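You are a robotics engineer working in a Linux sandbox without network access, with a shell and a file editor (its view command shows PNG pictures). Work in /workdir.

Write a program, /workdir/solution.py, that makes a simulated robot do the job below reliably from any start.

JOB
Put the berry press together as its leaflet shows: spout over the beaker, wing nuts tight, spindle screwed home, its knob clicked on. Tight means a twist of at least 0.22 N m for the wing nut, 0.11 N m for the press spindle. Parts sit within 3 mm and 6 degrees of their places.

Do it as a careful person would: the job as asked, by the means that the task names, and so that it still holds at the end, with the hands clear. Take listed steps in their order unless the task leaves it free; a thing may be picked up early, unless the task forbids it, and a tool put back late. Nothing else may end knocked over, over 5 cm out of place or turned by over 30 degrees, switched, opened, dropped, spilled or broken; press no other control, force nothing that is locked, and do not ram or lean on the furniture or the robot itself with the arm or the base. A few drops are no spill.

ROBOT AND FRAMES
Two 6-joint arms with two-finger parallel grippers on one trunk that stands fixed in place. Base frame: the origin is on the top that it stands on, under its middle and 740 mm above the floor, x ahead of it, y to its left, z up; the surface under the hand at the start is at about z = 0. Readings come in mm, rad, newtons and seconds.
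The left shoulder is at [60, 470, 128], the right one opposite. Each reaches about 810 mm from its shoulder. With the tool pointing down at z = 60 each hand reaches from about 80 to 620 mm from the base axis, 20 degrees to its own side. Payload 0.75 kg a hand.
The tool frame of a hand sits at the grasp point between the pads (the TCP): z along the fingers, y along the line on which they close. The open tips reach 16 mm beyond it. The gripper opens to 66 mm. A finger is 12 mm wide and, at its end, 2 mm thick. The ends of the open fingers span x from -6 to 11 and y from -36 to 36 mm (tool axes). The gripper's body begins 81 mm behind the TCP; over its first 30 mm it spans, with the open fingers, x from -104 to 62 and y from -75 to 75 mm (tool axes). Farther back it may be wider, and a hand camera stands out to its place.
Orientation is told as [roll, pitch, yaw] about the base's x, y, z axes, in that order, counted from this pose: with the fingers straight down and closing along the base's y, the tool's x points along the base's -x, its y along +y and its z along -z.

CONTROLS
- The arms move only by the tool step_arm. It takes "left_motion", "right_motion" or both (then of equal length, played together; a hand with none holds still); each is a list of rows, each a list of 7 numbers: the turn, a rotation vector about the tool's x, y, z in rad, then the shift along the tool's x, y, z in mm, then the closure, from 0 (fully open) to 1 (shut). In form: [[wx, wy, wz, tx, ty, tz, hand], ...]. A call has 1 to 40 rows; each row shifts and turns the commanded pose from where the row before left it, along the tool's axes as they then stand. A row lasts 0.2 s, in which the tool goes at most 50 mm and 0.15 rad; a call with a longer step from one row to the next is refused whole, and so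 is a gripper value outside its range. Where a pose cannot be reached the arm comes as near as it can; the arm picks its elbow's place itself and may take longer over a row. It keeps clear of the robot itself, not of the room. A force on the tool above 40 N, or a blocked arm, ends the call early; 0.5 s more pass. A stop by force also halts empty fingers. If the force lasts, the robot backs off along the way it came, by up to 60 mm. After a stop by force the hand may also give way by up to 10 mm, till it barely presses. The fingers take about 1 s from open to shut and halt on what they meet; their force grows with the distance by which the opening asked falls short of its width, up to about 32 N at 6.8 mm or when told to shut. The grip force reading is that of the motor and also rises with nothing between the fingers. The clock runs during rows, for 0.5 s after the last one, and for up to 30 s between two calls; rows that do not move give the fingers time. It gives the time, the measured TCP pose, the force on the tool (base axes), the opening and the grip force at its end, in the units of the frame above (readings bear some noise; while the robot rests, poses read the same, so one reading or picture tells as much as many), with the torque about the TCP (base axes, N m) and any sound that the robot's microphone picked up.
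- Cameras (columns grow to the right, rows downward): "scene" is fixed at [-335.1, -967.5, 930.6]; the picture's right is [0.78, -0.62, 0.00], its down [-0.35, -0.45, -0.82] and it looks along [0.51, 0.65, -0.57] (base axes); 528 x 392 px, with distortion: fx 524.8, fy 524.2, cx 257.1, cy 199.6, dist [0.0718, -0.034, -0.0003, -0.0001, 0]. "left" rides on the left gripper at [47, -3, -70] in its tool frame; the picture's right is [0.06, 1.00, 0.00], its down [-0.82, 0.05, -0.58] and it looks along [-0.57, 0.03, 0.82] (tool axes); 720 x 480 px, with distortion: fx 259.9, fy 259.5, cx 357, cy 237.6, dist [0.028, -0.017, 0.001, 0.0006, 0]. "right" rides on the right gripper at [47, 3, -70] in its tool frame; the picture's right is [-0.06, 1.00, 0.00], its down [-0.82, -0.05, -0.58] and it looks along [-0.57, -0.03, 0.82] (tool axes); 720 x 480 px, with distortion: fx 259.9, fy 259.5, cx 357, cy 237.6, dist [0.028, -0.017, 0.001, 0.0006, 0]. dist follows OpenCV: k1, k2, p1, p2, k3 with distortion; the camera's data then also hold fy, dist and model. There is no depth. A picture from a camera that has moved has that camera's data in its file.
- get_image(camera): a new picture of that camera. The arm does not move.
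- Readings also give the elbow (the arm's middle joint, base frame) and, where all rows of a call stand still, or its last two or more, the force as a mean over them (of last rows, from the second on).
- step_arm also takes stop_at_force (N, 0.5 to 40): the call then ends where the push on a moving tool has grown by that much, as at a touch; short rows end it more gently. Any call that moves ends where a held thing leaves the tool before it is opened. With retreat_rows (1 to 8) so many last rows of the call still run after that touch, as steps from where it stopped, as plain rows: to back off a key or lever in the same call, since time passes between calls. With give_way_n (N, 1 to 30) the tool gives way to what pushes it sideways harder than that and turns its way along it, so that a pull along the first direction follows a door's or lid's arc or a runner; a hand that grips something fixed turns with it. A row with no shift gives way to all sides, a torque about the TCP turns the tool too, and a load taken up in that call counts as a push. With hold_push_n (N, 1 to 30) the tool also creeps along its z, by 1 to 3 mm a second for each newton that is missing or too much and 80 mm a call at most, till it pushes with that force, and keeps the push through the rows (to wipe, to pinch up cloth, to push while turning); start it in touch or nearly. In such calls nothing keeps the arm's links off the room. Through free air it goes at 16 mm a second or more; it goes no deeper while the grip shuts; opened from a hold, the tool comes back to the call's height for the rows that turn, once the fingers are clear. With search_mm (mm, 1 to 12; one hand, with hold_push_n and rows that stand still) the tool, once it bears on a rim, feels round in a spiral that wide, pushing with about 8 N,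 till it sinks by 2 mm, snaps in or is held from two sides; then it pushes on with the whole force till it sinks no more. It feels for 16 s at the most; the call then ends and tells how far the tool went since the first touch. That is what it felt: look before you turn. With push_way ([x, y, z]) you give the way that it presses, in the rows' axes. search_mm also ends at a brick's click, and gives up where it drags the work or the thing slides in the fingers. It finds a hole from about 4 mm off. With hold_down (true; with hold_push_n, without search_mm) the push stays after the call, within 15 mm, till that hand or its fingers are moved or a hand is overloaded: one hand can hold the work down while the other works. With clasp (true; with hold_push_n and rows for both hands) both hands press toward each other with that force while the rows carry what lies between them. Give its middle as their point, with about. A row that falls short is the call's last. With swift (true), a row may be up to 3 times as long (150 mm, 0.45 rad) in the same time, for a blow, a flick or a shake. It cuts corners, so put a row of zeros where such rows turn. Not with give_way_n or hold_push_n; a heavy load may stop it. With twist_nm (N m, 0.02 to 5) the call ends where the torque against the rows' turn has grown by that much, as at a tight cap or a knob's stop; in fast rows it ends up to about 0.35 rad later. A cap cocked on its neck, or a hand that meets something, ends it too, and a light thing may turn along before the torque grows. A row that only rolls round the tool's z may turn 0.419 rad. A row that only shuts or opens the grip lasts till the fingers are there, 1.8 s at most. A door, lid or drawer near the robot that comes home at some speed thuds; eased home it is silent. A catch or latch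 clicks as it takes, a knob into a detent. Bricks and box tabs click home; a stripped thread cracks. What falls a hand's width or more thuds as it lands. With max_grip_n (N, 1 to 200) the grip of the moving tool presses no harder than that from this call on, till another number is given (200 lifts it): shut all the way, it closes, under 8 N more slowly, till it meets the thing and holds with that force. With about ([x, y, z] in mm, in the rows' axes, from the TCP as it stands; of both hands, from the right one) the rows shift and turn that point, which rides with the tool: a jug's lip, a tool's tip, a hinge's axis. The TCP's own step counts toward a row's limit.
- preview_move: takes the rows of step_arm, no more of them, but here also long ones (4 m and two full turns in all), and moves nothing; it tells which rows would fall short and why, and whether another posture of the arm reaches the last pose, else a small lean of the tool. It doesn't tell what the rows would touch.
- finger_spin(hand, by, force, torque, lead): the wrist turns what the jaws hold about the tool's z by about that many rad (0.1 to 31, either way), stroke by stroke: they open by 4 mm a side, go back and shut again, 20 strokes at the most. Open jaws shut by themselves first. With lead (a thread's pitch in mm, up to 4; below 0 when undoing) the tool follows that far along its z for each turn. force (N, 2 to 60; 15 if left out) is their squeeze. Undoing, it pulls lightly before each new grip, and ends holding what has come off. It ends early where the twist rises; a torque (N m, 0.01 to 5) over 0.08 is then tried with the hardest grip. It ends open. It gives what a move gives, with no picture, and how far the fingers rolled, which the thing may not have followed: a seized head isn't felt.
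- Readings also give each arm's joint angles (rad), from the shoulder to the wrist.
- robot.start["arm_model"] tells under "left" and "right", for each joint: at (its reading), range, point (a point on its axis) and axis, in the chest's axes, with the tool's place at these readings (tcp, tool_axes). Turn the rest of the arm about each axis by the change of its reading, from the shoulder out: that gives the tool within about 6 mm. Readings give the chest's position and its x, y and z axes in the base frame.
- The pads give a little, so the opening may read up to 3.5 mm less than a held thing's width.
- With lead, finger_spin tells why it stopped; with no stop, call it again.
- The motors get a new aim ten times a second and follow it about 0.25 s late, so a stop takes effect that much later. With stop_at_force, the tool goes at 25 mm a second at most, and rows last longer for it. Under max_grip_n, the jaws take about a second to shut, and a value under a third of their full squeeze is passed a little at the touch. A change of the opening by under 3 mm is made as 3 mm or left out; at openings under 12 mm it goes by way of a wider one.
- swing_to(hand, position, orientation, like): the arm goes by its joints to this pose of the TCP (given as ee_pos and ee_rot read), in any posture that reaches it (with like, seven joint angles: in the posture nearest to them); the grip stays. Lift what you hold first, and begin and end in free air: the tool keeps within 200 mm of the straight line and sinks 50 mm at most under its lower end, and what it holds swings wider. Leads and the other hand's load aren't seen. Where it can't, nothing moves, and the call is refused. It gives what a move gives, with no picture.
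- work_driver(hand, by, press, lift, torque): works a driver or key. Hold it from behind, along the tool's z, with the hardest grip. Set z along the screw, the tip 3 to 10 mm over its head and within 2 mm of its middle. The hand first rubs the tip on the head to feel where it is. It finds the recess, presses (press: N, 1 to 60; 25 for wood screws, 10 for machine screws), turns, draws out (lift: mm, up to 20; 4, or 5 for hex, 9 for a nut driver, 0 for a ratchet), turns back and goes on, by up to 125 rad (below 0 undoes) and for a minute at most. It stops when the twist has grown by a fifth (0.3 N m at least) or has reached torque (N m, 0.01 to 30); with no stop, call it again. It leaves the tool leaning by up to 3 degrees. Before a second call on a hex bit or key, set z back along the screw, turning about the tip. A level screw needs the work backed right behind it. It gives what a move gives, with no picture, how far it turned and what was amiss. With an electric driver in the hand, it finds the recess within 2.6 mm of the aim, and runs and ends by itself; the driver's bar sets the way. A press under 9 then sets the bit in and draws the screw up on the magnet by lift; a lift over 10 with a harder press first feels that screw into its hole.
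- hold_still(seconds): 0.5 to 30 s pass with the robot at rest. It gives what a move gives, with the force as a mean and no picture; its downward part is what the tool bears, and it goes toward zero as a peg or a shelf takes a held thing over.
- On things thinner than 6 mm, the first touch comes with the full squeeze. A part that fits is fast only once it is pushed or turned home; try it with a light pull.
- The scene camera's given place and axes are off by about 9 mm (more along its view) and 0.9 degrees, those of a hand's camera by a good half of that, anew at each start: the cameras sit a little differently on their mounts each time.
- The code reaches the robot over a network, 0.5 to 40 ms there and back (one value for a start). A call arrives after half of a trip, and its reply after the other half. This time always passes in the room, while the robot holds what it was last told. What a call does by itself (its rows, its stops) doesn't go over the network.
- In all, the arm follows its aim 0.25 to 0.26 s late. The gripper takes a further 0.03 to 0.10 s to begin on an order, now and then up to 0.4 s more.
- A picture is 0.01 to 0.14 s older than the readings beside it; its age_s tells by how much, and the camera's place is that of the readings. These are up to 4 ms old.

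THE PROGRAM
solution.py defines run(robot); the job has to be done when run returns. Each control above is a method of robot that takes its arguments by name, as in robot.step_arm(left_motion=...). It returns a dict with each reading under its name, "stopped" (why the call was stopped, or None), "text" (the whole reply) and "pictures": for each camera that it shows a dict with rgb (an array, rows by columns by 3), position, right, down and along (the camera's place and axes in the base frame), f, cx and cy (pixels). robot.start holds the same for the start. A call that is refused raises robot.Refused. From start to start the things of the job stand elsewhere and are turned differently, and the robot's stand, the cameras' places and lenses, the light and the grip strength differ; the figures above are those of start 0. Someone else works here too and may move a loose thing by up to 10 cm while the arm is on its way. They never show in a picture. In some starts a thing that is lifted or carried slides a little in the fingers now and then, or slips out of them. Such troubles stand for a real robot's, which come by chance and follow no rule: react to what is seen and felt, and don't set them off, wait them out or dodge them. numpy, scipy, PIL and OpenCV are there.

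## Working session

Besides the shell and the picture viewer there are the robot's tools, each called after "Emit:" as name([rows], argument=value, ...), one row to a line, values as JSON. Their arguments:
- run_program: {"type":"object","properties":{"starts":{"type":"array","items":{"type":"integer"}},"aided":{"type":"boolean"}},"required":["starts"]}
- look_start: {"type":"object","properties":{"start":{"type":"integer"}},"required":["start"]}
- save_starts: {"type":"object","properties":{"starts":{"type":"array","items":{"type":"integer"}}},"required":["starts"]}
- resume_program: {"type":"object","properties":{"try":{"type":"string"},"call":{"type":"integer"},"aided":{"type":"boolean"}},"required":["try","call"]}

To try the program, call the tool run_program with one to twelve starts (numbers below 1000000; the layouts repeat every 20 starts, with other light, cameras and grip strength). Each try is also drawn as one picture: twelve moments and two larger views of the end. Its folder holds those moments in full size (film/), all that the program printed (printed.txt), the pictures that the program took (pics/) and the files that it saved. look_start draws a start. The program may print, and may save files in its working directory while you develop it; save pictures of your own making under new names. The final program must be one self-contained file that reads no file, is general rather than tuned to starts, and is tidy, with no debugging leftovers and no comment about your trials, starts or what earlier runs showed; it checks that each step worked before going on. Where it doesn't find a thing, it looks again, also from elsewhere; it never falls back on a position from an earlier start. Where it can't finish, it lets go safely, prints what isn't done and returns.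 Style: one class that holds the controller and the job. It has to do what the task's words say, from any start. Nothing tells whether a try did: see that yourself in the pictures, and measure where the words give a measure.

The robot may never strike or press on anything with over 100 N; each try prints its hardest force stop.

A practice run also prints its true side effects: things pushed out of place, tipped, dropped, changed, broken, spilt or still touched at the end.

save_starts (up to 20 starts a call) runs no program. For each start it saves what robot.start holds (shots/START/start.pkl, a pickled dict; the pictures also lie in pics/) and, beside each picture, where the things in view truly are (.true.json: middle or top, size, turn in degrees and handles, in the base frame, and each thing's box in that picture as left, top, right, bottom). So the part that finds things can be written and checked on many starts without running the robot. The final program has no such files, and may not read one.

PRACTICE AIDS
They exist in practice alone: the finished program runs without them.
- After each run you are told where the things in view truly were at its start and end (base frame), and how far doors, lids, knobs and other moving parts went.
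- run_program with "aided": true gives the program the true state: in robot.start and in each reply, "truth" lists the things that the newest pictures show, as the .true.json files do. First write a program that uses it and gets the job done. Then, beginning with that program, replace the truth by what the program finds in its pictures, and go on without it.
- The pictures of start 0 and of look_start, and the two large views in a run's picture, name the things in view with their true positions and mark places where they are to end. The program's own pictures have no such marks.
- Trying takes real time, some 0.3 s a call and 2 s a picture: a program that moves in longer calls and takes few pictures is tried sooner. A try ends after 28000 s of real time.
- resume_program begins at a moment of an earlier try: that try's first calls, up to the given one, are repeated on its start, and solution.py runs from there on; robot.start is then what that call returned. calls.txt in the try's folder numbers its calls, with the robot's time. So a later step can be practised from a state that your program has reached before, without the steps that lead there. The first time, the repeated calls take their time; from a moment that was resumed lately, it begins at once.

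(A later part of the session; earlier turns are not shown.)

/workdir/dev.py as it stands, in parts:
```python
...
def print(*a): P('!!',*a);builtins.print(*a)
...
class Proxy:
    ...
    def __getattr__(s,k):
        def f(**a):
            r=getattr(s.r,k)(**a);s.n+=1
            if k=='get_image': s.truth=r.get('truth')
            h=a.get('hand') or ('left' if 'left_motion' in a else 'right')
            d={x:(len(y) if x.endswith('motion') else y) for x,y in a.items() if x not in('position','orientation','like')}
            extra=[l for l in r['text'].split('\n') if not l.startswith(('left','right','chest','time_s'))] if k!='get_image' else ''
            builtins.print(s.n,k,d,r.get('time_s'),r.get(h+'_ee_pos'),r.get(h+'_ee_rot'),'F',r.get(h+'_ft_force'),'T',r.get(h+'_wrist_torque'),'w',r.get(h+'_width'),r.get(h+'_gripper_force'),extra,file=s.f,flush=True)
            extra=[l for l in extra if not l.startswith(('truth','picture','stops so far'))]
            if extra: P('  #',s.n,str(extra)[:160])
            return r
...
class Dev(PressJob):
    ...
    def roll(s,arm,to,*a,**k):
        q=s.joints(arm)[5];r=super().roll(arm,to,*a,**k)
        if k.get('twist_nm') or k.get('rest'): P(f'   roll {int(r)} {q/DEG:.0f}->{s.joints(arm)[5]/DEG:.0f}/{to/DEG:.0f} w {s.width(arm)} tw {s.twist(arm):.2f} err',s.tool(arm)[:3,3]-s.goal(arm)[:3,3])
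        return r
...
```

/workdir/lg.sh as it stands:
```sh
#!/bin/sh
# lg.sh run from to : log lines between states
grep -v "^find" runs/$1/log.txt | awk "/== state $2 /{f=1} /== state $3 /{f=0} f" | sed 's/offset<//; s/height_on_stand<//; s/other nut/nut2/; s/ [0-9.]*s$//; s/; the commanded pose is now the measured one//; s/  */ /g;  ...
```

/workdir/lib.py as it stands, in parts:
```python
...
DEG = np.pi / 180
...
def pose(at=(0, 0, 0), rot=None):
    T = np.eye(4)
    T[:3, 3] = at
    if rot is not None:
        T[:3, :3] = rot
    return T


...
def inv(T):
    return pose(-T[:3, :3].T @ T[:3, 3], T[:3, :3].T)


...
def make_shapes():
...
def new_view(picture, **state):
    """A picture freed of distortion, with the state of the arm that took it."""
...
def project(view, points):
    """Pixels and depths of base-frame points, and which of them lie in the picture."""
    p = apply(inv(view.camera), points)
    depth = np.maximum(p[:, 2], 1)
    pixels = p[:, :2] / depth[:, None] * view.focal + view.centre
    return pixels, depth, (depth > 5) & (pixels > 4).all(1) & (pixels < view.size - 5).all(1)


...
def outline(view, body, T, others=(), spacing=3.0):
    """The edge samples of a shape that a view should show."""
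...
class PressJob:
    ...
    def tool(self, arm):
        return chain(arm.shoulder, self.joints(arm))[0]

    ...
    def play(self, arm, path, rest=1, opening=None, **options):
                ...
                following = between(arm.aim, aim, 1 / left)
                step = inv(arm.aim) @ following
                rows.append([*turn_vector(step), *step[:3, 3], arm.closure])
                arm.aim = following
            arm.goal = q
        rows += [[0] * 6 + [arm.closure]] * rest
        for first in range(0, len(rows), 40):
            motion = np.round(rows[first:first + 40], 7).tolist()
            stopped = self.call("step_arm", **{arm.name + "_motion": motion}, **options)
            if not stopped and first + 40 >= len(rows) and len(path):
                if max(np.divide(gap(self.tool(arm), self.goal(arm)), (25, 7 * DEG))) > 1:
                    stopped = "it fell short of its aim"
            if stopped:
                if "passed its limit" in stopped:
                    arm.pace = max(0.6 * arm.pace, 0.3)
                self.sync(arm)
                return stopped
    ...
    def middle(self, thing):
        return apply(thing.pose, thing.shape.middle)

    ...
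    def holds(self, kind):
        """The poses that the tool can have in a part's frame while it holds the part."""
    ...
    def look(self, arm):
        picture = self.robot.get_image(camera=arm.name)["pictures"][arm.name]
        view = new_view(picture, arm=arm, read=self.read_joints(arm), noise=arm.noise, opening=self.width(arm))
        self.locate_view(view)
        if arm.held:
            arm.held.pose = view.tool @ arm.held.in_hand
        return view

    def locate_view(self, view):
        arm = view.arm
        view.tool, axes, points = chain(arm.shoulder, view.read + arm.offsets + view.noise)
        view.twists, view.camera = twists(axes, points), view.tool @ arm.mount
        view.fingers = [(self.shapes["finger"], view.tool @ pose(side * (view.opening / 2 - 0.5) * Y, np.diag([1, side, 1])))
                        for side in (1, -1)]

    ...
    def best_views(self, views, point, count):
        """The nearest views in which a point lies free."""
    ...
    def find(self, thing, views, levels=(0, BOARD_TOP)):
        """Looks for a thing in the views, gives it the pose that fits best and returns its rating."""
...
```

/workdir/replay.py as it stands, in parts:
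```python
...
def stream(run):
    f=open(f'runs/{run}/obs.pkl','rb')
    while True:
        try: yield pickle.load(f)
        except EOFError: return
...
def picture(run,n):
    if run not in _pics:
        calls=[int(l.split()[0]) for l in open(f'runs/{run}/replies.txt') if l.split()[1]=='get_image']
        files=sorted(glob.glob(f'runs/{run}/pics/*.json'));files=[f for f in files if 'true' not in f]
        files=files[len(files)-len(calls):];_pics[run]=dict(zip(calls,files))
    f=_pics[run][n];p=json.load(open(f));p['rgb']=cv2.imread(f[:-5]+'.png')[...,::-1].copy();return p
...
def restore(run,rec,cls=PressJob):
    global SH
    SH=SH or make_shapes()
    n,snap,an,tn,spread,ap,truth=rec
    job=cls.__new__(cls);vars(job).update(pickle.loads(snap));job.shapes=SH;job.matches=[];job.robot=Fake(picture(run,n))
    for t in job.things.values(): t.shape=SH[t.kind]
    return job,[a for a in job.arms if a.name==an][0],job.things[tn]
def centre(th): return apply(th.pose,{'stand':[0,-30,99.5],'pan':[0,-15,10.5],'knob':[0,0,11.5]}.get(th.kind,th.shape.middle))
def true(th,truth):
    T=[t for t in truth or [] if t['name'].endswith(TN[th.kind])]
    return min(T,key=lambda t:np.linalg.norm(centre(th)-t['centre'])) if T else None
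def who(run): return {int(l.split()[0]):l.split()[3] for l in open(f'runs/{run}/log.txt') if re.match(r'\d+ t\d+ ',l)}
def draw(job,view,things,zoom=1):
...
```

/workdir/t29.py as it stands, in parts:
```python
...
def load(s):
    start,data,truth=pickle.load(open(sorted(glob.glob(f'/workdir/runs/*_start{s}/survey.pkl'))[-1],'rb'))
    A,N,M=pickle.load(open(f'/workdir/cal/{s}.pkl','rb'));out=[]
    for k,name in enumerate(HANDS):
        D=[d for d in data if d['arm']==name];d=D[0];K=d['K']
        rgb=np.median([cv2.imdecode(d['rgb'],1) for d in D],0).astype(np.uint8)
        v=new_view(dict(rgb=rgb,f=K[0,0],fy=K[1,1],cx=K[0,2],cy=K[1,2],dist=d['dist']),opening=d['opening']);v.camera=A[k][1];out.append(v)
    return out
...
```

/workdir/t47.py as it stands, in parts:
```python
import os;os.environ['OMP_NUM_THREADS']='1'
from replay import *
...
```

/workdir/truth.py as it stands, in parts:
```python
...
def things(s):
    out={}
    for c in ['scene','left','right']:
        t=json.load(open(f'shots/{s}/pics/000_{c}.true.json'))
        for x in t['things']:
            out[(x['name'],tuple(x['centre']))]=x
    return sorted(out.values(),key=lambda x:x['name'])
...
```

```bash
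cd /workdir && R(){ awk -v a=$2 -v b=$3 '$1>=a && $1<=b' runs/$1/replies.txt | grep -v get_image | sed "s/'left_motion'/L/; s/'right_motion'/R/; s/\['truth.*//; s/'max_grip_n'/g/; s/step_arm//; s/'twist_nm'/tw/; s/{'hand': '[a-z]*'}//; s/\['stopped in row/st/" | cut -c1-140; }; R 026_start30 312 352; echo; R 026_start28 376 392; echo; R 026_start28 409 418; sh lg.sh 026_start30 6 8 130 | sed -n '26,60p' | grep -v "^ #" | tail -22
```

```text
312  {R: 12, g: 200} 706.4 [363.5, -6.4, 229.4] [-0.222, -0.103, 2.253] F [3.5, 5.3, 3.4] T [-0.09, 0.09, 0.04] w 53.8 0.1 []
313  {R: 17, g: 15, tw: 0.1} 713.3 [364.9, -7.3, 228.3] [0.138, 0.195, -1.431] F [-3.2, -5.0, -3.1] T [0.1, -0.08, -0.04] w 24.2 0.0 []
314  {R: 12, g: 200} 716.7 [362.7, -5.5, 231.1] [-0.222, -0.103, 2.241] F [-3.8, -5.1, -1.8] T [0.13, 0.0, 0.04] w 54.2 0.0 []
316  {R: 8} 719.6 [364.6, -6.9, 221.4] [-0.183, -0.141, 2.012] F [-0.1, -1.5, 1.1] T [-0.1, -0.01, -0.01] w 54.2 0.0 []
317  {R: 2} 720.5 [364.4, -6.9, 221.5] [-0.183, -0.141, 2.016] F [2.6, 3.7, 1.4] T [-0.11, 0.08, -0.05] w 54.2 0.1 []
318  {R: 16, g: 15, tw: 0.1} 726.8 [366.3, -9.0, 222.1] [0.136, 0.187, -1.426] F [2.2, 2.2, 0.3] T [-0.11, 0.0, 0.01] w 23.8 0.3 []
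319  {R: 12, g: 200} 730.2 [363.7, -6.7, 226.6] [-0.218, -0.1, 2.251] F [-1.6, -1.9, -2.2] T [0.05, -0.07, 0.03] w 53.4 0.0 []
320  {R: 17, g: 15, tw: 0.1} 736.5 [365.3, -8.5, 227.5] [0.14, 0.192, -1.426] F [0.7, 0.5, 2.7] T [-0.22, 0.05, 0.03] w 23.8 0.8 []
321  {R: 12, g: 200} 739.8 [364.4, -6.2, 228.6] [-0.223, -0.103, 2.248] F [2.1, 2.0, 1.6] T [-0.06, 0.05, 0.01] w 53.4 0.1 []
322  {R: 17, g: 15, tw: 0.1} 746.0 [366.3, -12.3, 229.5] [0.14, 0.187, -1.422] F [-1.2, -6.0, 5.7] T [-0.18, -0.06, 0.11] w 25.4 0.4 []
323  {R: 12, g: 200} 749.3 [363.8, -6.5, 231.3] [-0.225, -0.1, 2.251] F [-5.2, -8.0, -4.6] T [0.16, -0.04, 0.02] w 54.2 0.2 []
324  {R: 17, g: 15, tw: 0.1} 755.4 [362.8, -6.6, 232.2] [0.146, 0.209, -1.426] F [-0.1, -1.9, 0.3] T [0.09, -0.11, -0.01] w 23.8 0.1 []
325  {R: 12, g: 200} 758.9 [363.8, -6.8, 228.8] [-0.225, -0.101, 2.243] F [-3.0, -4.7, -3.4] T [0.09, -0.09, 0.01] w 53.8 0.1 []
327  {R: 8} 761.8 [362.9, -6.4, 219.7] [-0.178, -0.134, 2.019] F [-6.1, -8.9, -4.6] T [0.11, -0.09, 0.01] w 53.8 0.1 []
328  {R: 2} 762.7 [362.9, -6.1, 218.9] [-0.178, -0.135, 2.025] F [3.0, 5.3, 0.7] T [0.09, -0.02, -0.02] w 53.8 0.1 []
329  {R: 16, g: 15, tw: 0.1} 768.2 [364.6, -8.7, 223.4] [0.133, 0.185, -1.419] F [-2.7, -6.0, -3.9] T [0.08, -0.11, 0.03] w 23.8 0.2 []
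330  {R: 12, g: 200} 771.5 [364.3, -6.8, 224.1] [-0.216, -0.094, 2.259] F [4.6, 5.9, 3.9] T [-0.15, 0.02, -0.01] w 53.8 0.1 []
331  {R: 17, g: 15, tw: 0.1} 776.7 [365.0, -9.1, 223.6] [0.135, 0.185, -1.423] F [-2.8, -5.8, -4.2] T [0.07, -0.09, 0.03] w 25.0 0.6 []
332  {R: 12, g: 200} 780.0 [364.1, -6.7, 225.6] [-0.22, -0.096, 2.255] F [-3.2, -4.9, -3.4] T [0.07, -0.11, -0.06] w 53.8 0.1 []
333  {R: 17, g: 15, tw: 0.1} 785.3 [377.7, -18.1, 225.0] [0.218, 0.073, -0.876] F [1.0, 2.1, 2.4] T [-0.1, 0.13, 0.03] w 23.0 0.0 st 15 (rig
334 swing_to  786.0 [377.1, -17.9, 226.6] [0.218, 0.075, -0.871] F [3.8, 5.8, 1.5] T [-0.17, 0.04, -0.03] w 23.0 0.1 []
335  {R: 3} 787.6 [376.5, -17.7, 229.9] [0.227, 0.085, -0.937] F [2.2, 2.4, 2.7] T [-0.12, 0.01, -0.01] w 23.0 0.0 ['stops so far: 1, the ha
336 swing_to  788.4 [377.8, -18.1, 229.9] [0.227, 0.087, -0.937] F [4.5, 4.8, 1.2] T [-0.04, 0.02, -0.02] w 23.0 0.1 ['stops so far: 1, the 
337  {R: 8} 794.8 [369.7, -27.6, 276.8] [0.237, 0.087, -0.927] F [-6.3, -7.6, -5.0] T [0.16, -0.08, -0.02] w 23.0 0.2 ['stops so far: 1, the
338  {R: 2, g: 200} 796.1 [369.8, -26.7, 272.6] [0.232, 0.085, -0.921] F [-1.7, -2.9, -2.1] T [0.0, -0.06, -0.07] w 53.8 0.1 ['stops so far:
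339  {R: 40} 806.9 [367.9, -23.1, 267.7] [0.229, 0.01, -0.597] F [-0.4, -2.1, -0.8] T [0.02, 0.03, -0.03] w 53.8 0.1 ['stops so far: 1, the 
340  {R: 40} 815.4 [365.6, -19.3, 259.9] [0.154, -0.16, 0.272] F [-5.6, -6.6, -4.5] T [0.2, -0.07, -0.02] w 53.8 0.1 ['stops so far: 1, the 
341  {R: 40} 823.9 [364.0, -15.0, 243.7] [-0.048, -0.188, 1.33] F [-0.4, 1.5, -1.4] T [0.04, -0.04, -0.02] w 53.8 0.1 ['stops so far: 1, the
342  {R: 40} 832.4 [360.4, -11.3, 244.0] [-0.164, -0.111, 2.086] F [1.7, 1.4, 2.7] T [-0.12, 0.06, 0.0] w 53.8 0.1 ['stops so far: 1, the ha
343  {R: 29} 838.8 [360.5, -9.1, 237.6] [-0.171, -0.079, 2.253] F [6.0, 9.1, 4.8] T [-0.14, 0.11, -0.01] w 53.8 0.2 ['stops so far: 1, the h
345  {R: 5} 841.1 [360.8, -3.9, 228.6] [-0.208, -0.101, 2.222] F [8.1, 11.0, 4.3] T [-0.11, 0.08, 0.04] w 53.8 0.1 ['stops so far: 1, the ha
346  {R: 3} 842.3 [361.2, -4.1, 221.1] [-0.192, -0.098, 2.218] F [-6.6, -9.2, -4.0] T [0.13, -0.04, 0.02] w 53.8 0.0 ['stops so far: 1, the 
347  {R: 3} 843.4 [362.1, -3.3, 221.3] [-0.194, -0.098, 2.22] F [-5.9, -8.4, -4.7] T [0.1, -0.04, 0.02] w 53.8 0.0 ['stops so far: 1, the ha
348  {R: 2} 844.3 [362.3, -3.8, 224.2] [-0.195, -0.096, 2.218] F [2.9, 3.4, 2.2] T [-0.1, 0.15, 0.03] w 53.8 0.0 ['stops so far: 1, the hard
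349  {R: 17, g: 15, tw: 0.1} 848.0 [363.0, -4.7, 230.2] [0.15, -0.182, 0.41] F [3.6, 5.3, 4.5] T [0.0, 0.07, -0.01] w 23.8 0.8 ['stops so fa
350 swing_to  848.8 [362.8, -5.0, 230.1] [0.151, -0.18, 0.412] F [6.6, 10.2, 6.9] T [-0.15, 0.04, 0.0] w 23.8 0.0 ['stops so far: 1, the har
351  {R: 8} 854.5 [357.3, -14.4, 274.3] [0.147, -0.178, 0.415] F [-5.0, -6.3, -4.4] T [0.12, -0.11, -0.02] w 23.8 0.0 ['stops so far: 1, the
352  {R: 2, g: 200} 855.8 [358.7, -12.3, 261.2] [0.136, -0.161, 0.417] F [5.8, 9.2, 2.8] T [-0.11, 0.08, 0.03] w 53.8 0.0 ['stops so far: 1,

376  {R: 2} 945.3 [359.5, -55.2, 220.6] [0.035, -0.033, 0.471] F [2.7, 4.6, 1.9] T [-0.05, 0.04, -0.01] w 53.9 0.0 []
377  {R: 10, g: 15, tw: 0.1} 948.2 [360.4, -56.6, 218.7] [0.042, -0.011, -0.004] F [1.6, 2.2, 2.1] T [-0.1, 0.15, -0.01] w 22.9 0.1 st 5 (ri
378 swing_to  949.0 [360.3, -56.7, 218.7] [0.042, -0.011, -0.002] F [-0.9, -0.5, -2.7] T [0.19, -0.05, 0.0] w 22.9 0.1 []
379  {R: 3} 950.1 [360.2, -56.8, 218.8] [0.042, -0.007, -0.07] F [2.5, 4.5, 1.4] T [-0.06, 0.03, 0.04] w 22.9 0.0 []
380  {R: 3} 951.2 [360.5, -57.1, 218.4] [0.042, -0.004, -0.138] F [3.8, 5.2, 2.8] T [-0.06, 0.05, 0.05] w 23.2 1.0 []
381  {R: 3} 952.4 [360.0, -57.1, 218.4] [0.042, -0.002, -0.18] F [3.7, 4.1, 1.5] T [-0.13, 0.03, 0.34] w 23.8 2.9 []
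382  {R: 3} 953.5 [359.8, -57.4, 218.5] [0.045, -0.002, -0.208] F [4.7, 3.6, 1.9] T [0.03, -0.1, 0.72] w 24.1 3.9 []
383  {R: 12, g: 200} 955.1 [359.8, -56.7, 217.3] [0.047, -0.002, -0.206] F [3.9, 4.5, 3.0] T [-0.19, 0.07, -0.03] w 53.9 0.1 []
384 swing_to  955.8 [359.8, -56.7, 217.3] [0.047, -0.002, -0.206] F [-0.2, 0.0, -1.3] T [0.14, -0.15, -0.04] w 53.9 0.1 []
385  {R: 8} 962.5 [357.5, -60.3, 262.1] [0.047, -0.003, -0.202] F [-6.6, -8.0, -5.8] T [0.17, -0.04, 0.02] w 53.9 0.0 []
386  {R: 2, g: 200} 963.5 [357.5, -60.2, 262.1] [0.047, -0.005, -0.202] F [-5.6, -7.7, -5.2] T [0.17, -0.06, 0.03] w 53.9 0.0 []
387  {R: 40} 973.7 [359.5, -57.3, 251.6] [0.023, -0.019, 0.583] F [-2.9, -3.4, -2.3] T [0.06, -0.02, 0.0] w 53.9 0.1 []
388  {R: 40} 982.2 [359.2, -55.3, 236.2] [0.003, -0.016, 2.271] F [6.8, 10.1, 3.8] T [-0.15, 0.06, -0.02] w 53.9 0.0 []
389  {R: 40} 990.7 [359.6, -54.4, 231.4] [-0.012, -0.011, -2.864] F [2.9, 4.1, 0.2] T [0.0, -0.04, -0.03] w 53.9 0.0 []
390  {R: 12} 993.7 [358.7, -55.7, 233.7] [-0.014, -0.007, -2.8] F [1.7, 2.8, 0.6] T [-0.18, 0.02, 0.0] w 53.9 0.1 []
392  {R: 4} 995.9 [357.9, -58.3, 222.7] [-0.021, 0.007, -2.875] F [7.3, 9.6, 3.3] T [-0.16, 0.15, 0.02] w 53.9 0.0 []

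409  {L: 7} 1048.8 [361.0, 355.1, 40.4] [0.944, -0.169, -1.539] F [-1.7, 2.5, 1.4] T [0.0, 0.17, -0.1] w 27.8 0.1 []
411  {L: 5} 1050.6 [369.6, 352.6, 33.4] [0.941, -0.153, -1.536] F [-5.5, 2.0, 6.4] T [0.0, 0.21, 0.02] w 27.3 0.0 []
412  {L: 3} 1051.8 [370.6, 352.4, 33.8] [0.943, -0.152, -1.539] F [-4.8, 0.1, 5.0] T [0.01, 0.07, 0.06] w 27.5 0.1 []
413  {L: 3} 1052.9 [370.4, 353.2, 33.2] [0.943, -0.148, -1.529] F [1.0, 0.4, 4.5] T [-0.01, 0.14, -0.15] w 27.3 0.1 []
414  {L: 4, g: 30} 1054.6 [370.6, 355.2, 33.0] [0.943, -0.148, -1.517] F [-1.7, 0.9, 3.3] T [0.04, -0.2, 0.01] w 0.0 24.0 []
415  {L: 2, g: 200} 1056.0 [371.3, 354.8, 33.3] [0.948, -0.146, -1.524] F [0.7, -0.6, 2.2] T [0.0, -0.16, 0.1] w 26.7 0.1 []
416  {L: 8} 1059.5 [335.7, 357.9, 58.8] [0.949, -0.145, -1.515] F [3.6, -2.3, -3.4] T [0.03, -0.03, -0.04] w 27.0 0.0 []
417  {L: 8} 1064.9 [300.2, 360.5, 86.0] [0.955, -0.15, -1.506] F [3.5, -2.1, -1.2] T [-0.02, 0.07, -0.12] w 27.0 0.0 []
418  {L: 2, g: 200} 1069.7 [299.7, 361.4, 85.8] [0.955, -0.143, -1.505] F [2.8, -0.7, -2.5] T [-0.05, 0.09, -0.16] w 66.1 0.0 []
326 t759 r tighten_nut nut2 sc 0.26/128 w53.8 off [-0.4 0.1 -3.7] tilt 0.3 yaw 55 | st 0.55/178 err [-0.6 -0.1 2.8] tilt 0
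 roll 0 -63->134/135 w 23.8 tw 0.04 err [0.8 -2.1 3.8]
 roll 0 -77->134/135 w 25.0 tw 0.04 err [1. -2.6 3.1]
 roll 1 -76->101/135 w 23.0 tw -0.01 err [-0.3 -0.1 1.8]
!! The nut needs another try: the right arm was stopped: stopped in row 3 (right hand): the force on the tool passed its limit at 
344 t839 r tighten_nut nut2 sc 0.28/116 w53.8 off [-0.2 -0. -5.1] tilt 0.2 yaw 65 | st 0.57/181 err [0.6 1.7 1.5] tilt 0
!! The nut needs another try: the right arm was stopped: stopped in row 10 (right hand): the held thing left the tool
356 t881 r tighten_nut nut2 sc 0.49/103 w53.8 off [-0.2 -0.1 -5.5] tilt 0.4 yaw 54 | st 0.58/192 err [0.6 1.6 2. ] tilt 0
 roll 1 -62->59/135 w 23.4 tw -0.02 err [-0.3 -0.4 -3.5]
 roll 0 59->63/63 w 23.4 tw 0.00 err [-0.3 -0.4 -7.1]
365 t894 r tighten_nut nut2 sc 0.46/127 w54.2 off [0. 0.2 -5.2] tilt 0.5 yaw 134 | st 0.39/134 err [0.7 1.9 2.4] tilt 0
 roll 1 38->68/135 w 23.8 tw 0.01 err [-0.1 0.5 0.1]
 roll 0 68->72/72 w 23.8 tw 0.03 err [0.3 0.5 -1.4]
 roll 0 72->74/76 w 24.6 tw 0.26 err [-0.2 0.4 -1.5]
 roll 0 74->76/80 w 25.4 tw 0.58 err [-0.5 -0.1 -1. ]
376 t910 r tighten_nut nut2 sc 0.50/137 w54.6 off [0. 0. -6.7] tilt 0.2 yaw 126 | st 0.57/280 err [0.8 1.6 0.9] tilt 0
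== state 7 nut call 377 real 1826
plan right cost 3.20 w 40 pick lean 37 place lean 60 halfway True
383 t955 r take nut sc 0.54/99 w54.6 at [202. -313.6 18.3] tilt 95.7 err [0. -1.6 1.3] tilt 90
385 t957 r take nut sc 0.56/125 w54.6 at [201.3 -313.5 18.1] tilt 96.9 err [-0.7 -1.5 1.1] tilt 90
389 t963 r track nut sc 0.61/131 w38.6 at [201.9 -312. 56.3] tilt 93.0 err [-0.1 -1. 0.3] tilt 90 slid 0.6mm 4.2deg
392 t976 r track nut sc 0.59/138 w38.6 at [455.9 -408. 60.6] tilt 2.7 err [-2.1 -1. -0.4] tilt 3 slid 1.1mm 7.1deg
```

```bash
cd /workdir && grep -n "^38[2-4]\b\|^ *38[2-4]" runs/026_start28/calls.txt | cut -c1-600; cat >> replay.py <<'EOF'
def finds(run):
    f=open(f'runs/{run}/finds.pkl','rb')
    while True:
        try: yield pickle.load(f)
        except EOFError: return
def restore_find(run,rec,cls=PressJob):
    global SH
    SH=SH or make_shapes()
    n,snap,name,vs,a=rec;job=cls.__new__(cls);vars(job).update(pickle.loads(snap));job.shapes=SH;job.matches=[];views=[]
    for t in job.things.values(): t.shape=SH[t.kind]
    for c,an,read,noise,op in vs:
        v=new_view(picture(run,c),arm=job.arms[an=='right'],read=read,noise=noise,opening=op);job.locate_view(v);views.append(v)
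    return job,job.things[name],views,a
EOF
cat > t49.py <<'EOF'
import os;os.environ['OMP_NUM_THREADS']='1'
from replay import *
def one(a):
    run,k=a
    rec=[r for r in finds(run) if r[2]=='spindle'][k];job,th,views,a=restore_find(run,rec);r=job.find(th,views,*a);c=job.middle(th);row=[]
    print(run,k,len(views),r,c,th.evidence)
    for v in job.best_views(views,c,4):
        u,w=project(v,[c])[0][0].astype(int);row.append(np.hstack([cv2.copyMakeBorder(draw(job,v,x,2),100,100,100,100,0)[2*w:2*w+200,2*u:2*u+200] for x in ([],[th])]))
    return np.hstack(row+[np.zeros((200,400,3),np.uint8)]*(4-len(row)))
from multiprocessing import Pool
with Pool(2) as p: cv2.imwrite('v/a.png',np.vstack(p.map(one,[('026_start28',1),('026_start29',1)])))
EOF
python3 t49.py; for r in runs/025_start* runs/026_start*; do echo $r $(grep "roll 0.*/135" $r/log.txt | sed 's/.*err \[//; s/\]//' | awk '{printf "%.0f ",$3}'); done
```

```text
382:382 953.5 s step_arm
383:383 955.1 s step_arm
384:384 955.8 s swing_to
026_start29 1 3 0.4505273718160704 [413.2   4.8  28.2] 77.56123757481855
026_start28 1 4 0.5027972285593707 [ 521.3 -494.9   20.9] 13.422524312737389
runs/025_start20 1 3 3 1 5 4 4 4 -0 3 3 4
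runs/025_start25 2 3 2 3 -0 1 2 2 2 2 -0 2 3 3 0 3 3 8 7 7 7 6
runs/025_start27 0 -0 -1 -0 -0 0 1 2 1 -0 1 -0
runs/025_start33 1 2 1 1 0 0 0 1 0 0 -1 1 0 1 1 1 -0 0 2 2 2 3 3
runs/026_start22
runs/026_start28 2 3 2 2 -1 -0 -0 1 2 1 1 4 5 10 6 2 4 4 6 2 2 7 4 3
runs/026_start29 -0 -0 1 1 1 1 2 2 -0 0 0 2 1 1 3 1 -0 0 1 1 0 0 0 1
runs/026_start30 1 3 4 2 5 7 9 5 1 6 8 11 4 3 0 -0 1 2 -0 0 1 2 2 2 3 2
```

View /workdir/v/a.png

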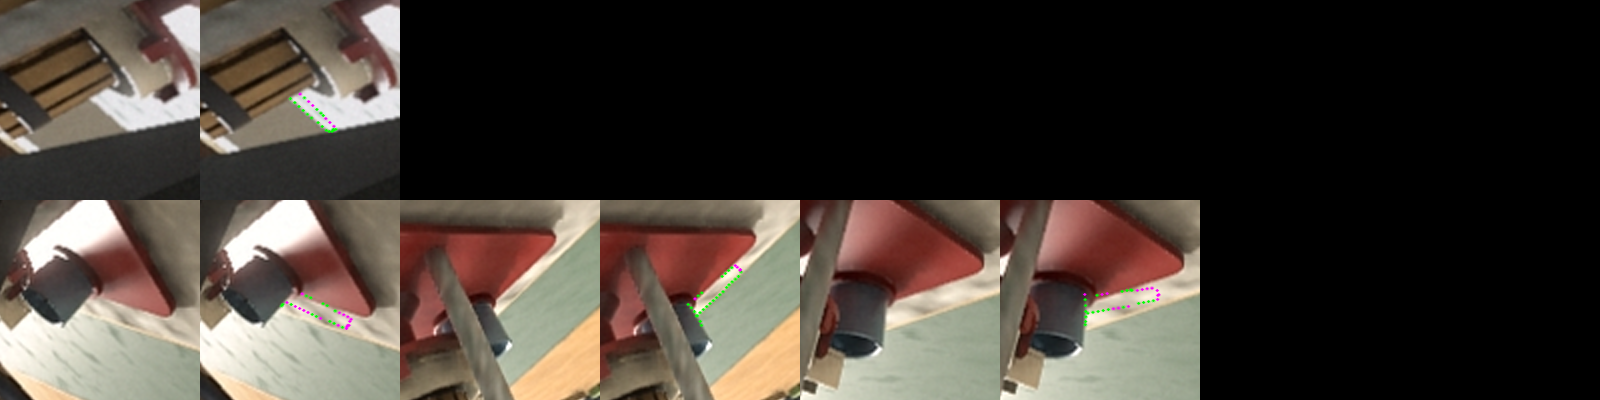

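```bash
cd /workdir && cat > t50.py <<'EOF'
import os;os.environ['OMP_NUM_THREADS']='1'
from replay import *
run='026_start22';W=who(run)
for k,rec in enumerate(stream(run)):
    if not rec[5] or not (rec[0]>262 or k%9==0): continue
    job,arm,th=restore(run,rec);st=job.things['stand'];t=true(st,rec[6])
    print(rec[0],th.name,'est',centre(st),'yaw %.1f'%(np.arctan2(st.pose[1,0],st.pose[0,0])/DEG),'z',st.pose[:2,2]/DEG,'noise',arm.noise/DEG,'true',t and (t['centre'],t['turn'] if 'turn' in t else list(t),t['tilt']))
print(t)
print([x for x in rec[6] if 'board' in x['name']],job.things['board'].pose[:3,2]/DEG,centre(job.things['board']))
job,arm,th=restore(run,[r for r in stream(run) if r[0]==81][0]);v=job.look(arm);out={}
for h in job.holds('pan'):
    lean=round(np.arctan2(h.tool[2,0],-h.tool[2,2])/DEG)
    if lean in(-30,0,30):
        e=outline(v,th.shape,v.tool@inv(h.tool),v.fingers);s=-h.tool[1,:3]
        if s[1]>=-.01: out.setdefault(lean,[]).append((round(np.arctan2(s[0]/np.cos(lean*DEG),s[1])/DEG),round(e.weight[e.local[:,1]<-59].sum())))
for l in out: print(l,sorted(out[l]))
EOF
python3 t50.py
```

```text
72 beaker est [239.2 -67.8 108. ] yaw 2.6 z [-1.1 -0.1] noise [-0.5 -0.7  1.2  0.2 -1.1 -0.4] true ([235.0, -65.0, 107.0], ['name', 'centre', 'size', 'yaw', 'tilt', 'foot_top_z'], 1)
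117 pan est [239.9 -67.7 108. ] yaw 2.4 z [-1.1 -0.1] noise [-0.3  0.1 -0.1 -0.2 -0.2 -0.2] true ([235.0, -65.0, 107.0], ['name', 'centre', 'size', 'yaw', 'tilt', 'foot_top_z'], 1)
135 pan est [239.5 -68.6 108. ] yaw 2.7 z [-1.1 -0.1] noise [-0.  -0.3 -0.  -0.1  0.   0.1] true ([235.0, -66.0, 107.0], ['name', 'centre', 'size', 'yaw', 'tilt', 'foot_top_z'], 1)
153 pan est [239.4 -68.9 108. ] yaw 2.7 z [-1.1 -0.1] noise [ 0.1 -0.6  0.  -0.2  0.3  0.2] true ([235.0, -66.0, 107.0], ['name', 'centre', 'size', 'yaw', 'tilt', 'foot_top_z'], 1)
172 pan est [239.  -68.8 108.1] yaw 2.8 z [-1.1 -0.2] noise [-0.4 -0.  -0.3  0.3 -0.3  0.2] true ([235.0, -66.0, 107.0], ['name', 'centre', 'size', 'yaw', 'tilt', 'foot_top_z'], 1)
216 pan est [239.4 -68.6 108.1] yaw 2.6 z [-1.  -0.2] noise [-0.3 -0.1 -0.1 -0.2 -0.1 -0.4] true ([235.0, -66.0, 107.0], ['name', 'centre', 'size', 'yaw', 'tilt', 'foot_top_z'], 1)
238 disc est [239.8 -68.5 108.1] yaw 2.5 z [-1.  -0.2] noise [-0.4 -0.6  0.8  0.3 -0.4 -0.2] true ([235.0, -66.0, 107.0], ['name', 'centre', 'size', 'yaw', 'tilt', 'foot_top_z'], 1)
260 basket est [239.5 -68.7 108.2] yaw 2.6 z [-1.  -0.2] noise [-0.1 -0.4  0.4  0.3 -0.  -0.2] true ([235.0, -66.0, 107.0], ['name', 'centre', 'size', 'yaw', 'tilt', 'foot_top_z'], 1)
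264 basket est [239.5 -68.7 108.2] yaw 2.6 z [-1.  -0.2] noise [ 0.  -0.4  0.4  0.2 -0.1 -0.2] true ([235.0, -66.0, 107.0], ['name', 'centre', 'size', 'yaw', 'tilt', 'foot_top_z'], 1)
266 basket est [239.6 -68.6 108.2] yaw 2.6 z [-1.  -0.2] noise [-0.1 -0.4  0.4  0.3 -0.  -0.1] true ([235.0, -66.0, 107.0], ['name', 'centre', 'size', 'yaw', 'tilt', 'foot_top_z'], 1)
268 basket est [239.7 -68.6 108.2] yaw 2.7 z [-1.  -0.2] noise [-0.1 -0.4  0.3  0.2  0.1 -0.1] true ([235.0, -66.0, 107.0], ['name', 'centre', 'size', 'yaw', 'tilt', 'foot_top_z'], 1)
270 basket est [239.7 -68.6 108.2] yaw 2.7 z [-1.  -0.2] noise [-0.1 -0.4  0.2  0.2  0.1 -0.1] true ([235.0, -66.0, 107.0], ['name', 'centre', 'size', 'yaw', 'tilt', 'foot_top_z'], 1)
273 basket est [239.7 -68.6 108.2] yaw 2.7 z [-1.  -0.2] noise [-0.1 -0.5  0.3  0.3  0.1 -0.2] true ([235.0, -66.0, 107.0], ['name', 'centre', 'size', 'yaw', 'tilt', 'foot_top_z'], 1)
274 basket est [239.7 -68.7 108.2] yaw 2.7 z [-1.  -0.2] noise [-0.1 -0.4  0.2  0.2  0.1 -0.1] true ([235.0, -66.0, 107.0], ['name', 'centre', 'size', 'yaw', 'tilt', 'foot_top_z'], 1)
285 plate est [239.6 -68.9 108.2] yaw 2.7 z [-1.  -0.2] noise [0. 0. 0. 0. 0. 0.] true ([235.0, -66.0, 107.0], ['name', 'centre', 'size', 'yaw', 'tilt', 'foot_top_z'], 1)
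287 plate est [239.7 -68.7 108.2] yaw 2.7 z [-1.  -0.2] noise [-0.1 -0.4  0.3  0.1  0.1 -0.1] true ([235.0, -66.0, 107.0], ['name', 'centre', 'size', 'yaw', 'tilt', 'foot_top_z'], 1)
289 plate est [239.8 -68.7 108.2] yaw 2.7 z [-1.  -0.2] noise [-0.  -0.5  0.3  0.1  0.1 -0.1] true ([235.0, -66.0, 107.0], ['name', 'centre', 'size', 'yaw', 'tilt', 'foot_top_z'], 1)
291 plate est [239.9 -68.7 108.2] yaw 2.7 z [-1.  -0.2] noise [-0.  -0.5  0.3  0.1  0.  -0.1] true ([235.0, -66.0, 107.0], ['name', 'centre', 'size', 'yaw', 'tilt', 'foot_top_z'], 1)
319 plate est [239.9 -68.8 108.2] yaw 2.7 z [-1.  -0.2] noise [0. 0. 0. 0. 0. 0.] true ([235.0, -66.0, 107.0], ['name', 'centre', 'size', 'yaw', 'tilt', 'foot_top_z'], 1)
321 plate est [240.  -68.7 108.2] yaw 2.8 z [-1.  -0.2] noise [-0.  -0.6  0.4  0.  -0.1 -0. ] true ([235.0, -66.0, 107.0], ['name', 'centre', 'size', 'yaw', 'tilt', 'foot_top_z'], 1)
323 plate est [239.9 -68.8 108.2] yaw 2.8 z [-1.  -0.2] noise [-0.  -0.6  0.5  0.   0.  -0. ] true ([235.0, -66.0, 107.0], ['name', 'centre', 'size', 'yaw', 'tilt', 'foot_top_z'], 1)
325 plate est [239.9 -68.9 108.2] yaw 2.8 z [-1.  -0.2] noise [-0.  -0.6  0.4  0.1 -0.  -0. ] true ([235.0, -66.0, 107.0], ['name', 'centre', 'size', 'yaw', 'tilt', 'foot_top_z'], 1)
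328 plate est [239.7 -69.  108.2] yaw 2.8 z [-1.  -0.2] noise [-0.1 -0.6  0.5  0.   0.  -0.1] true ([235.0, -66.0, 107.0], ['name', 'centre', 'size', 'yaw', 'tilt', 'foot_top_z'], 1)
329 plate est [239.8 -69.3 108.2] yaw 2.8 z [-1.  -0.2] noise [-0.  -0.6  0.4  0.   0.  -0.1] true ([235.0, -66.0, 107.0], ['name', 'centre', 'size', 'yaw', 'tilt', 'foot_top_z'], 1)
340 bar est [239.9 -69.3 108.1] yaw 2.8 z [-1.  -0.2] noise [0. 0. 0. 0. 0. 0.] true ([235.0, -66.0, 107.0], ['name', 'centre', 'size', 'yaw', 'tilt', 'foot_top_z'], 1)
342 bar est [239.9 -69.2 108.1] yaw 2.8 z [-1.  -0.2] noise [ 0.  -0.4  0.1  0.   0.2 -0. ] true ([235.0, -66.0, 107.0], ['name', 'centre', 'size', 'yaw', 'tilt', 'foot_top_z'], 1)
344 bar est [239.9 -69.2 108.1] yaw 2.8 z [-1.  -0.2] noise [-0.  -0.4  0.1 -0.   0.2 -0. ] true ([235.0, -66.0, 107.0], ['name', 'centre', 'size', 'yaw', 'tilt', 'foot_top_z'], 1)
346 bar est [239.9 -69.2 108.1] yaw 2.8 z [-1.  -0.2] noise [-0.1 -0.3  0.2 -0.1  0.2 -0. ] true ([235.0, -66.0, 107.0], ['name', 'centre', 'size', 'yaw', 'tilt', 'foot_top_z'], 1)
348 bar est [239.9 -69.3 108.1] yaw 2.8 z [-1.  -0.2] noise [-0.  -0.3  0.2  0.   0.2  0. ] true ([235.0, -66.0, 107.0], ['name', 'centre', 'size', 'yaw', 'tilt', 'foot_top_z'], 1)
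{'name': 'press stand', 'centre': [235.0, -66.0, 107.0], 'size': [210.0, 200.0, 199.0], 'yaw': 2.0, 'tilt': 1, 'foot_top_z': [5.0, 209.0]}
[{'name': 'berry press board', 'centre': [328.0, -26.0, 5.0], 'size': [700.0, 300.0, 9.0], 'yaw': -88.0, 'tilt': 0, 'foot_top_z': [0.0, 9.0]}] [ 0.4  0.  57.3] [331.5 -27.5   4.7]
-30 [(-90, 7), (-75, 6), (-60, 0), (-45, 0), (-30, 6), (-15, 63), (0, 117), (15, 104), (30, 76), (45, 42), (60, 16), (75, 0), (90, 0)]
30 [(-90, 8), (-75, 10), (-60, 0), (-45, 0), (-30, 0), (-15, 67), (0, 108), (15, 108), (30, 108), (45, 74), (60, 38), (75, 10), (90, 8)]
0 [(-90, 8), (-75, 12), (-60, 0), (-45, 0), (-30, 0), (-15, 60), (0, 136), (15, 138), (30, 110), (45, 40), (60, 6), (75, 0), (90, 0)]
```

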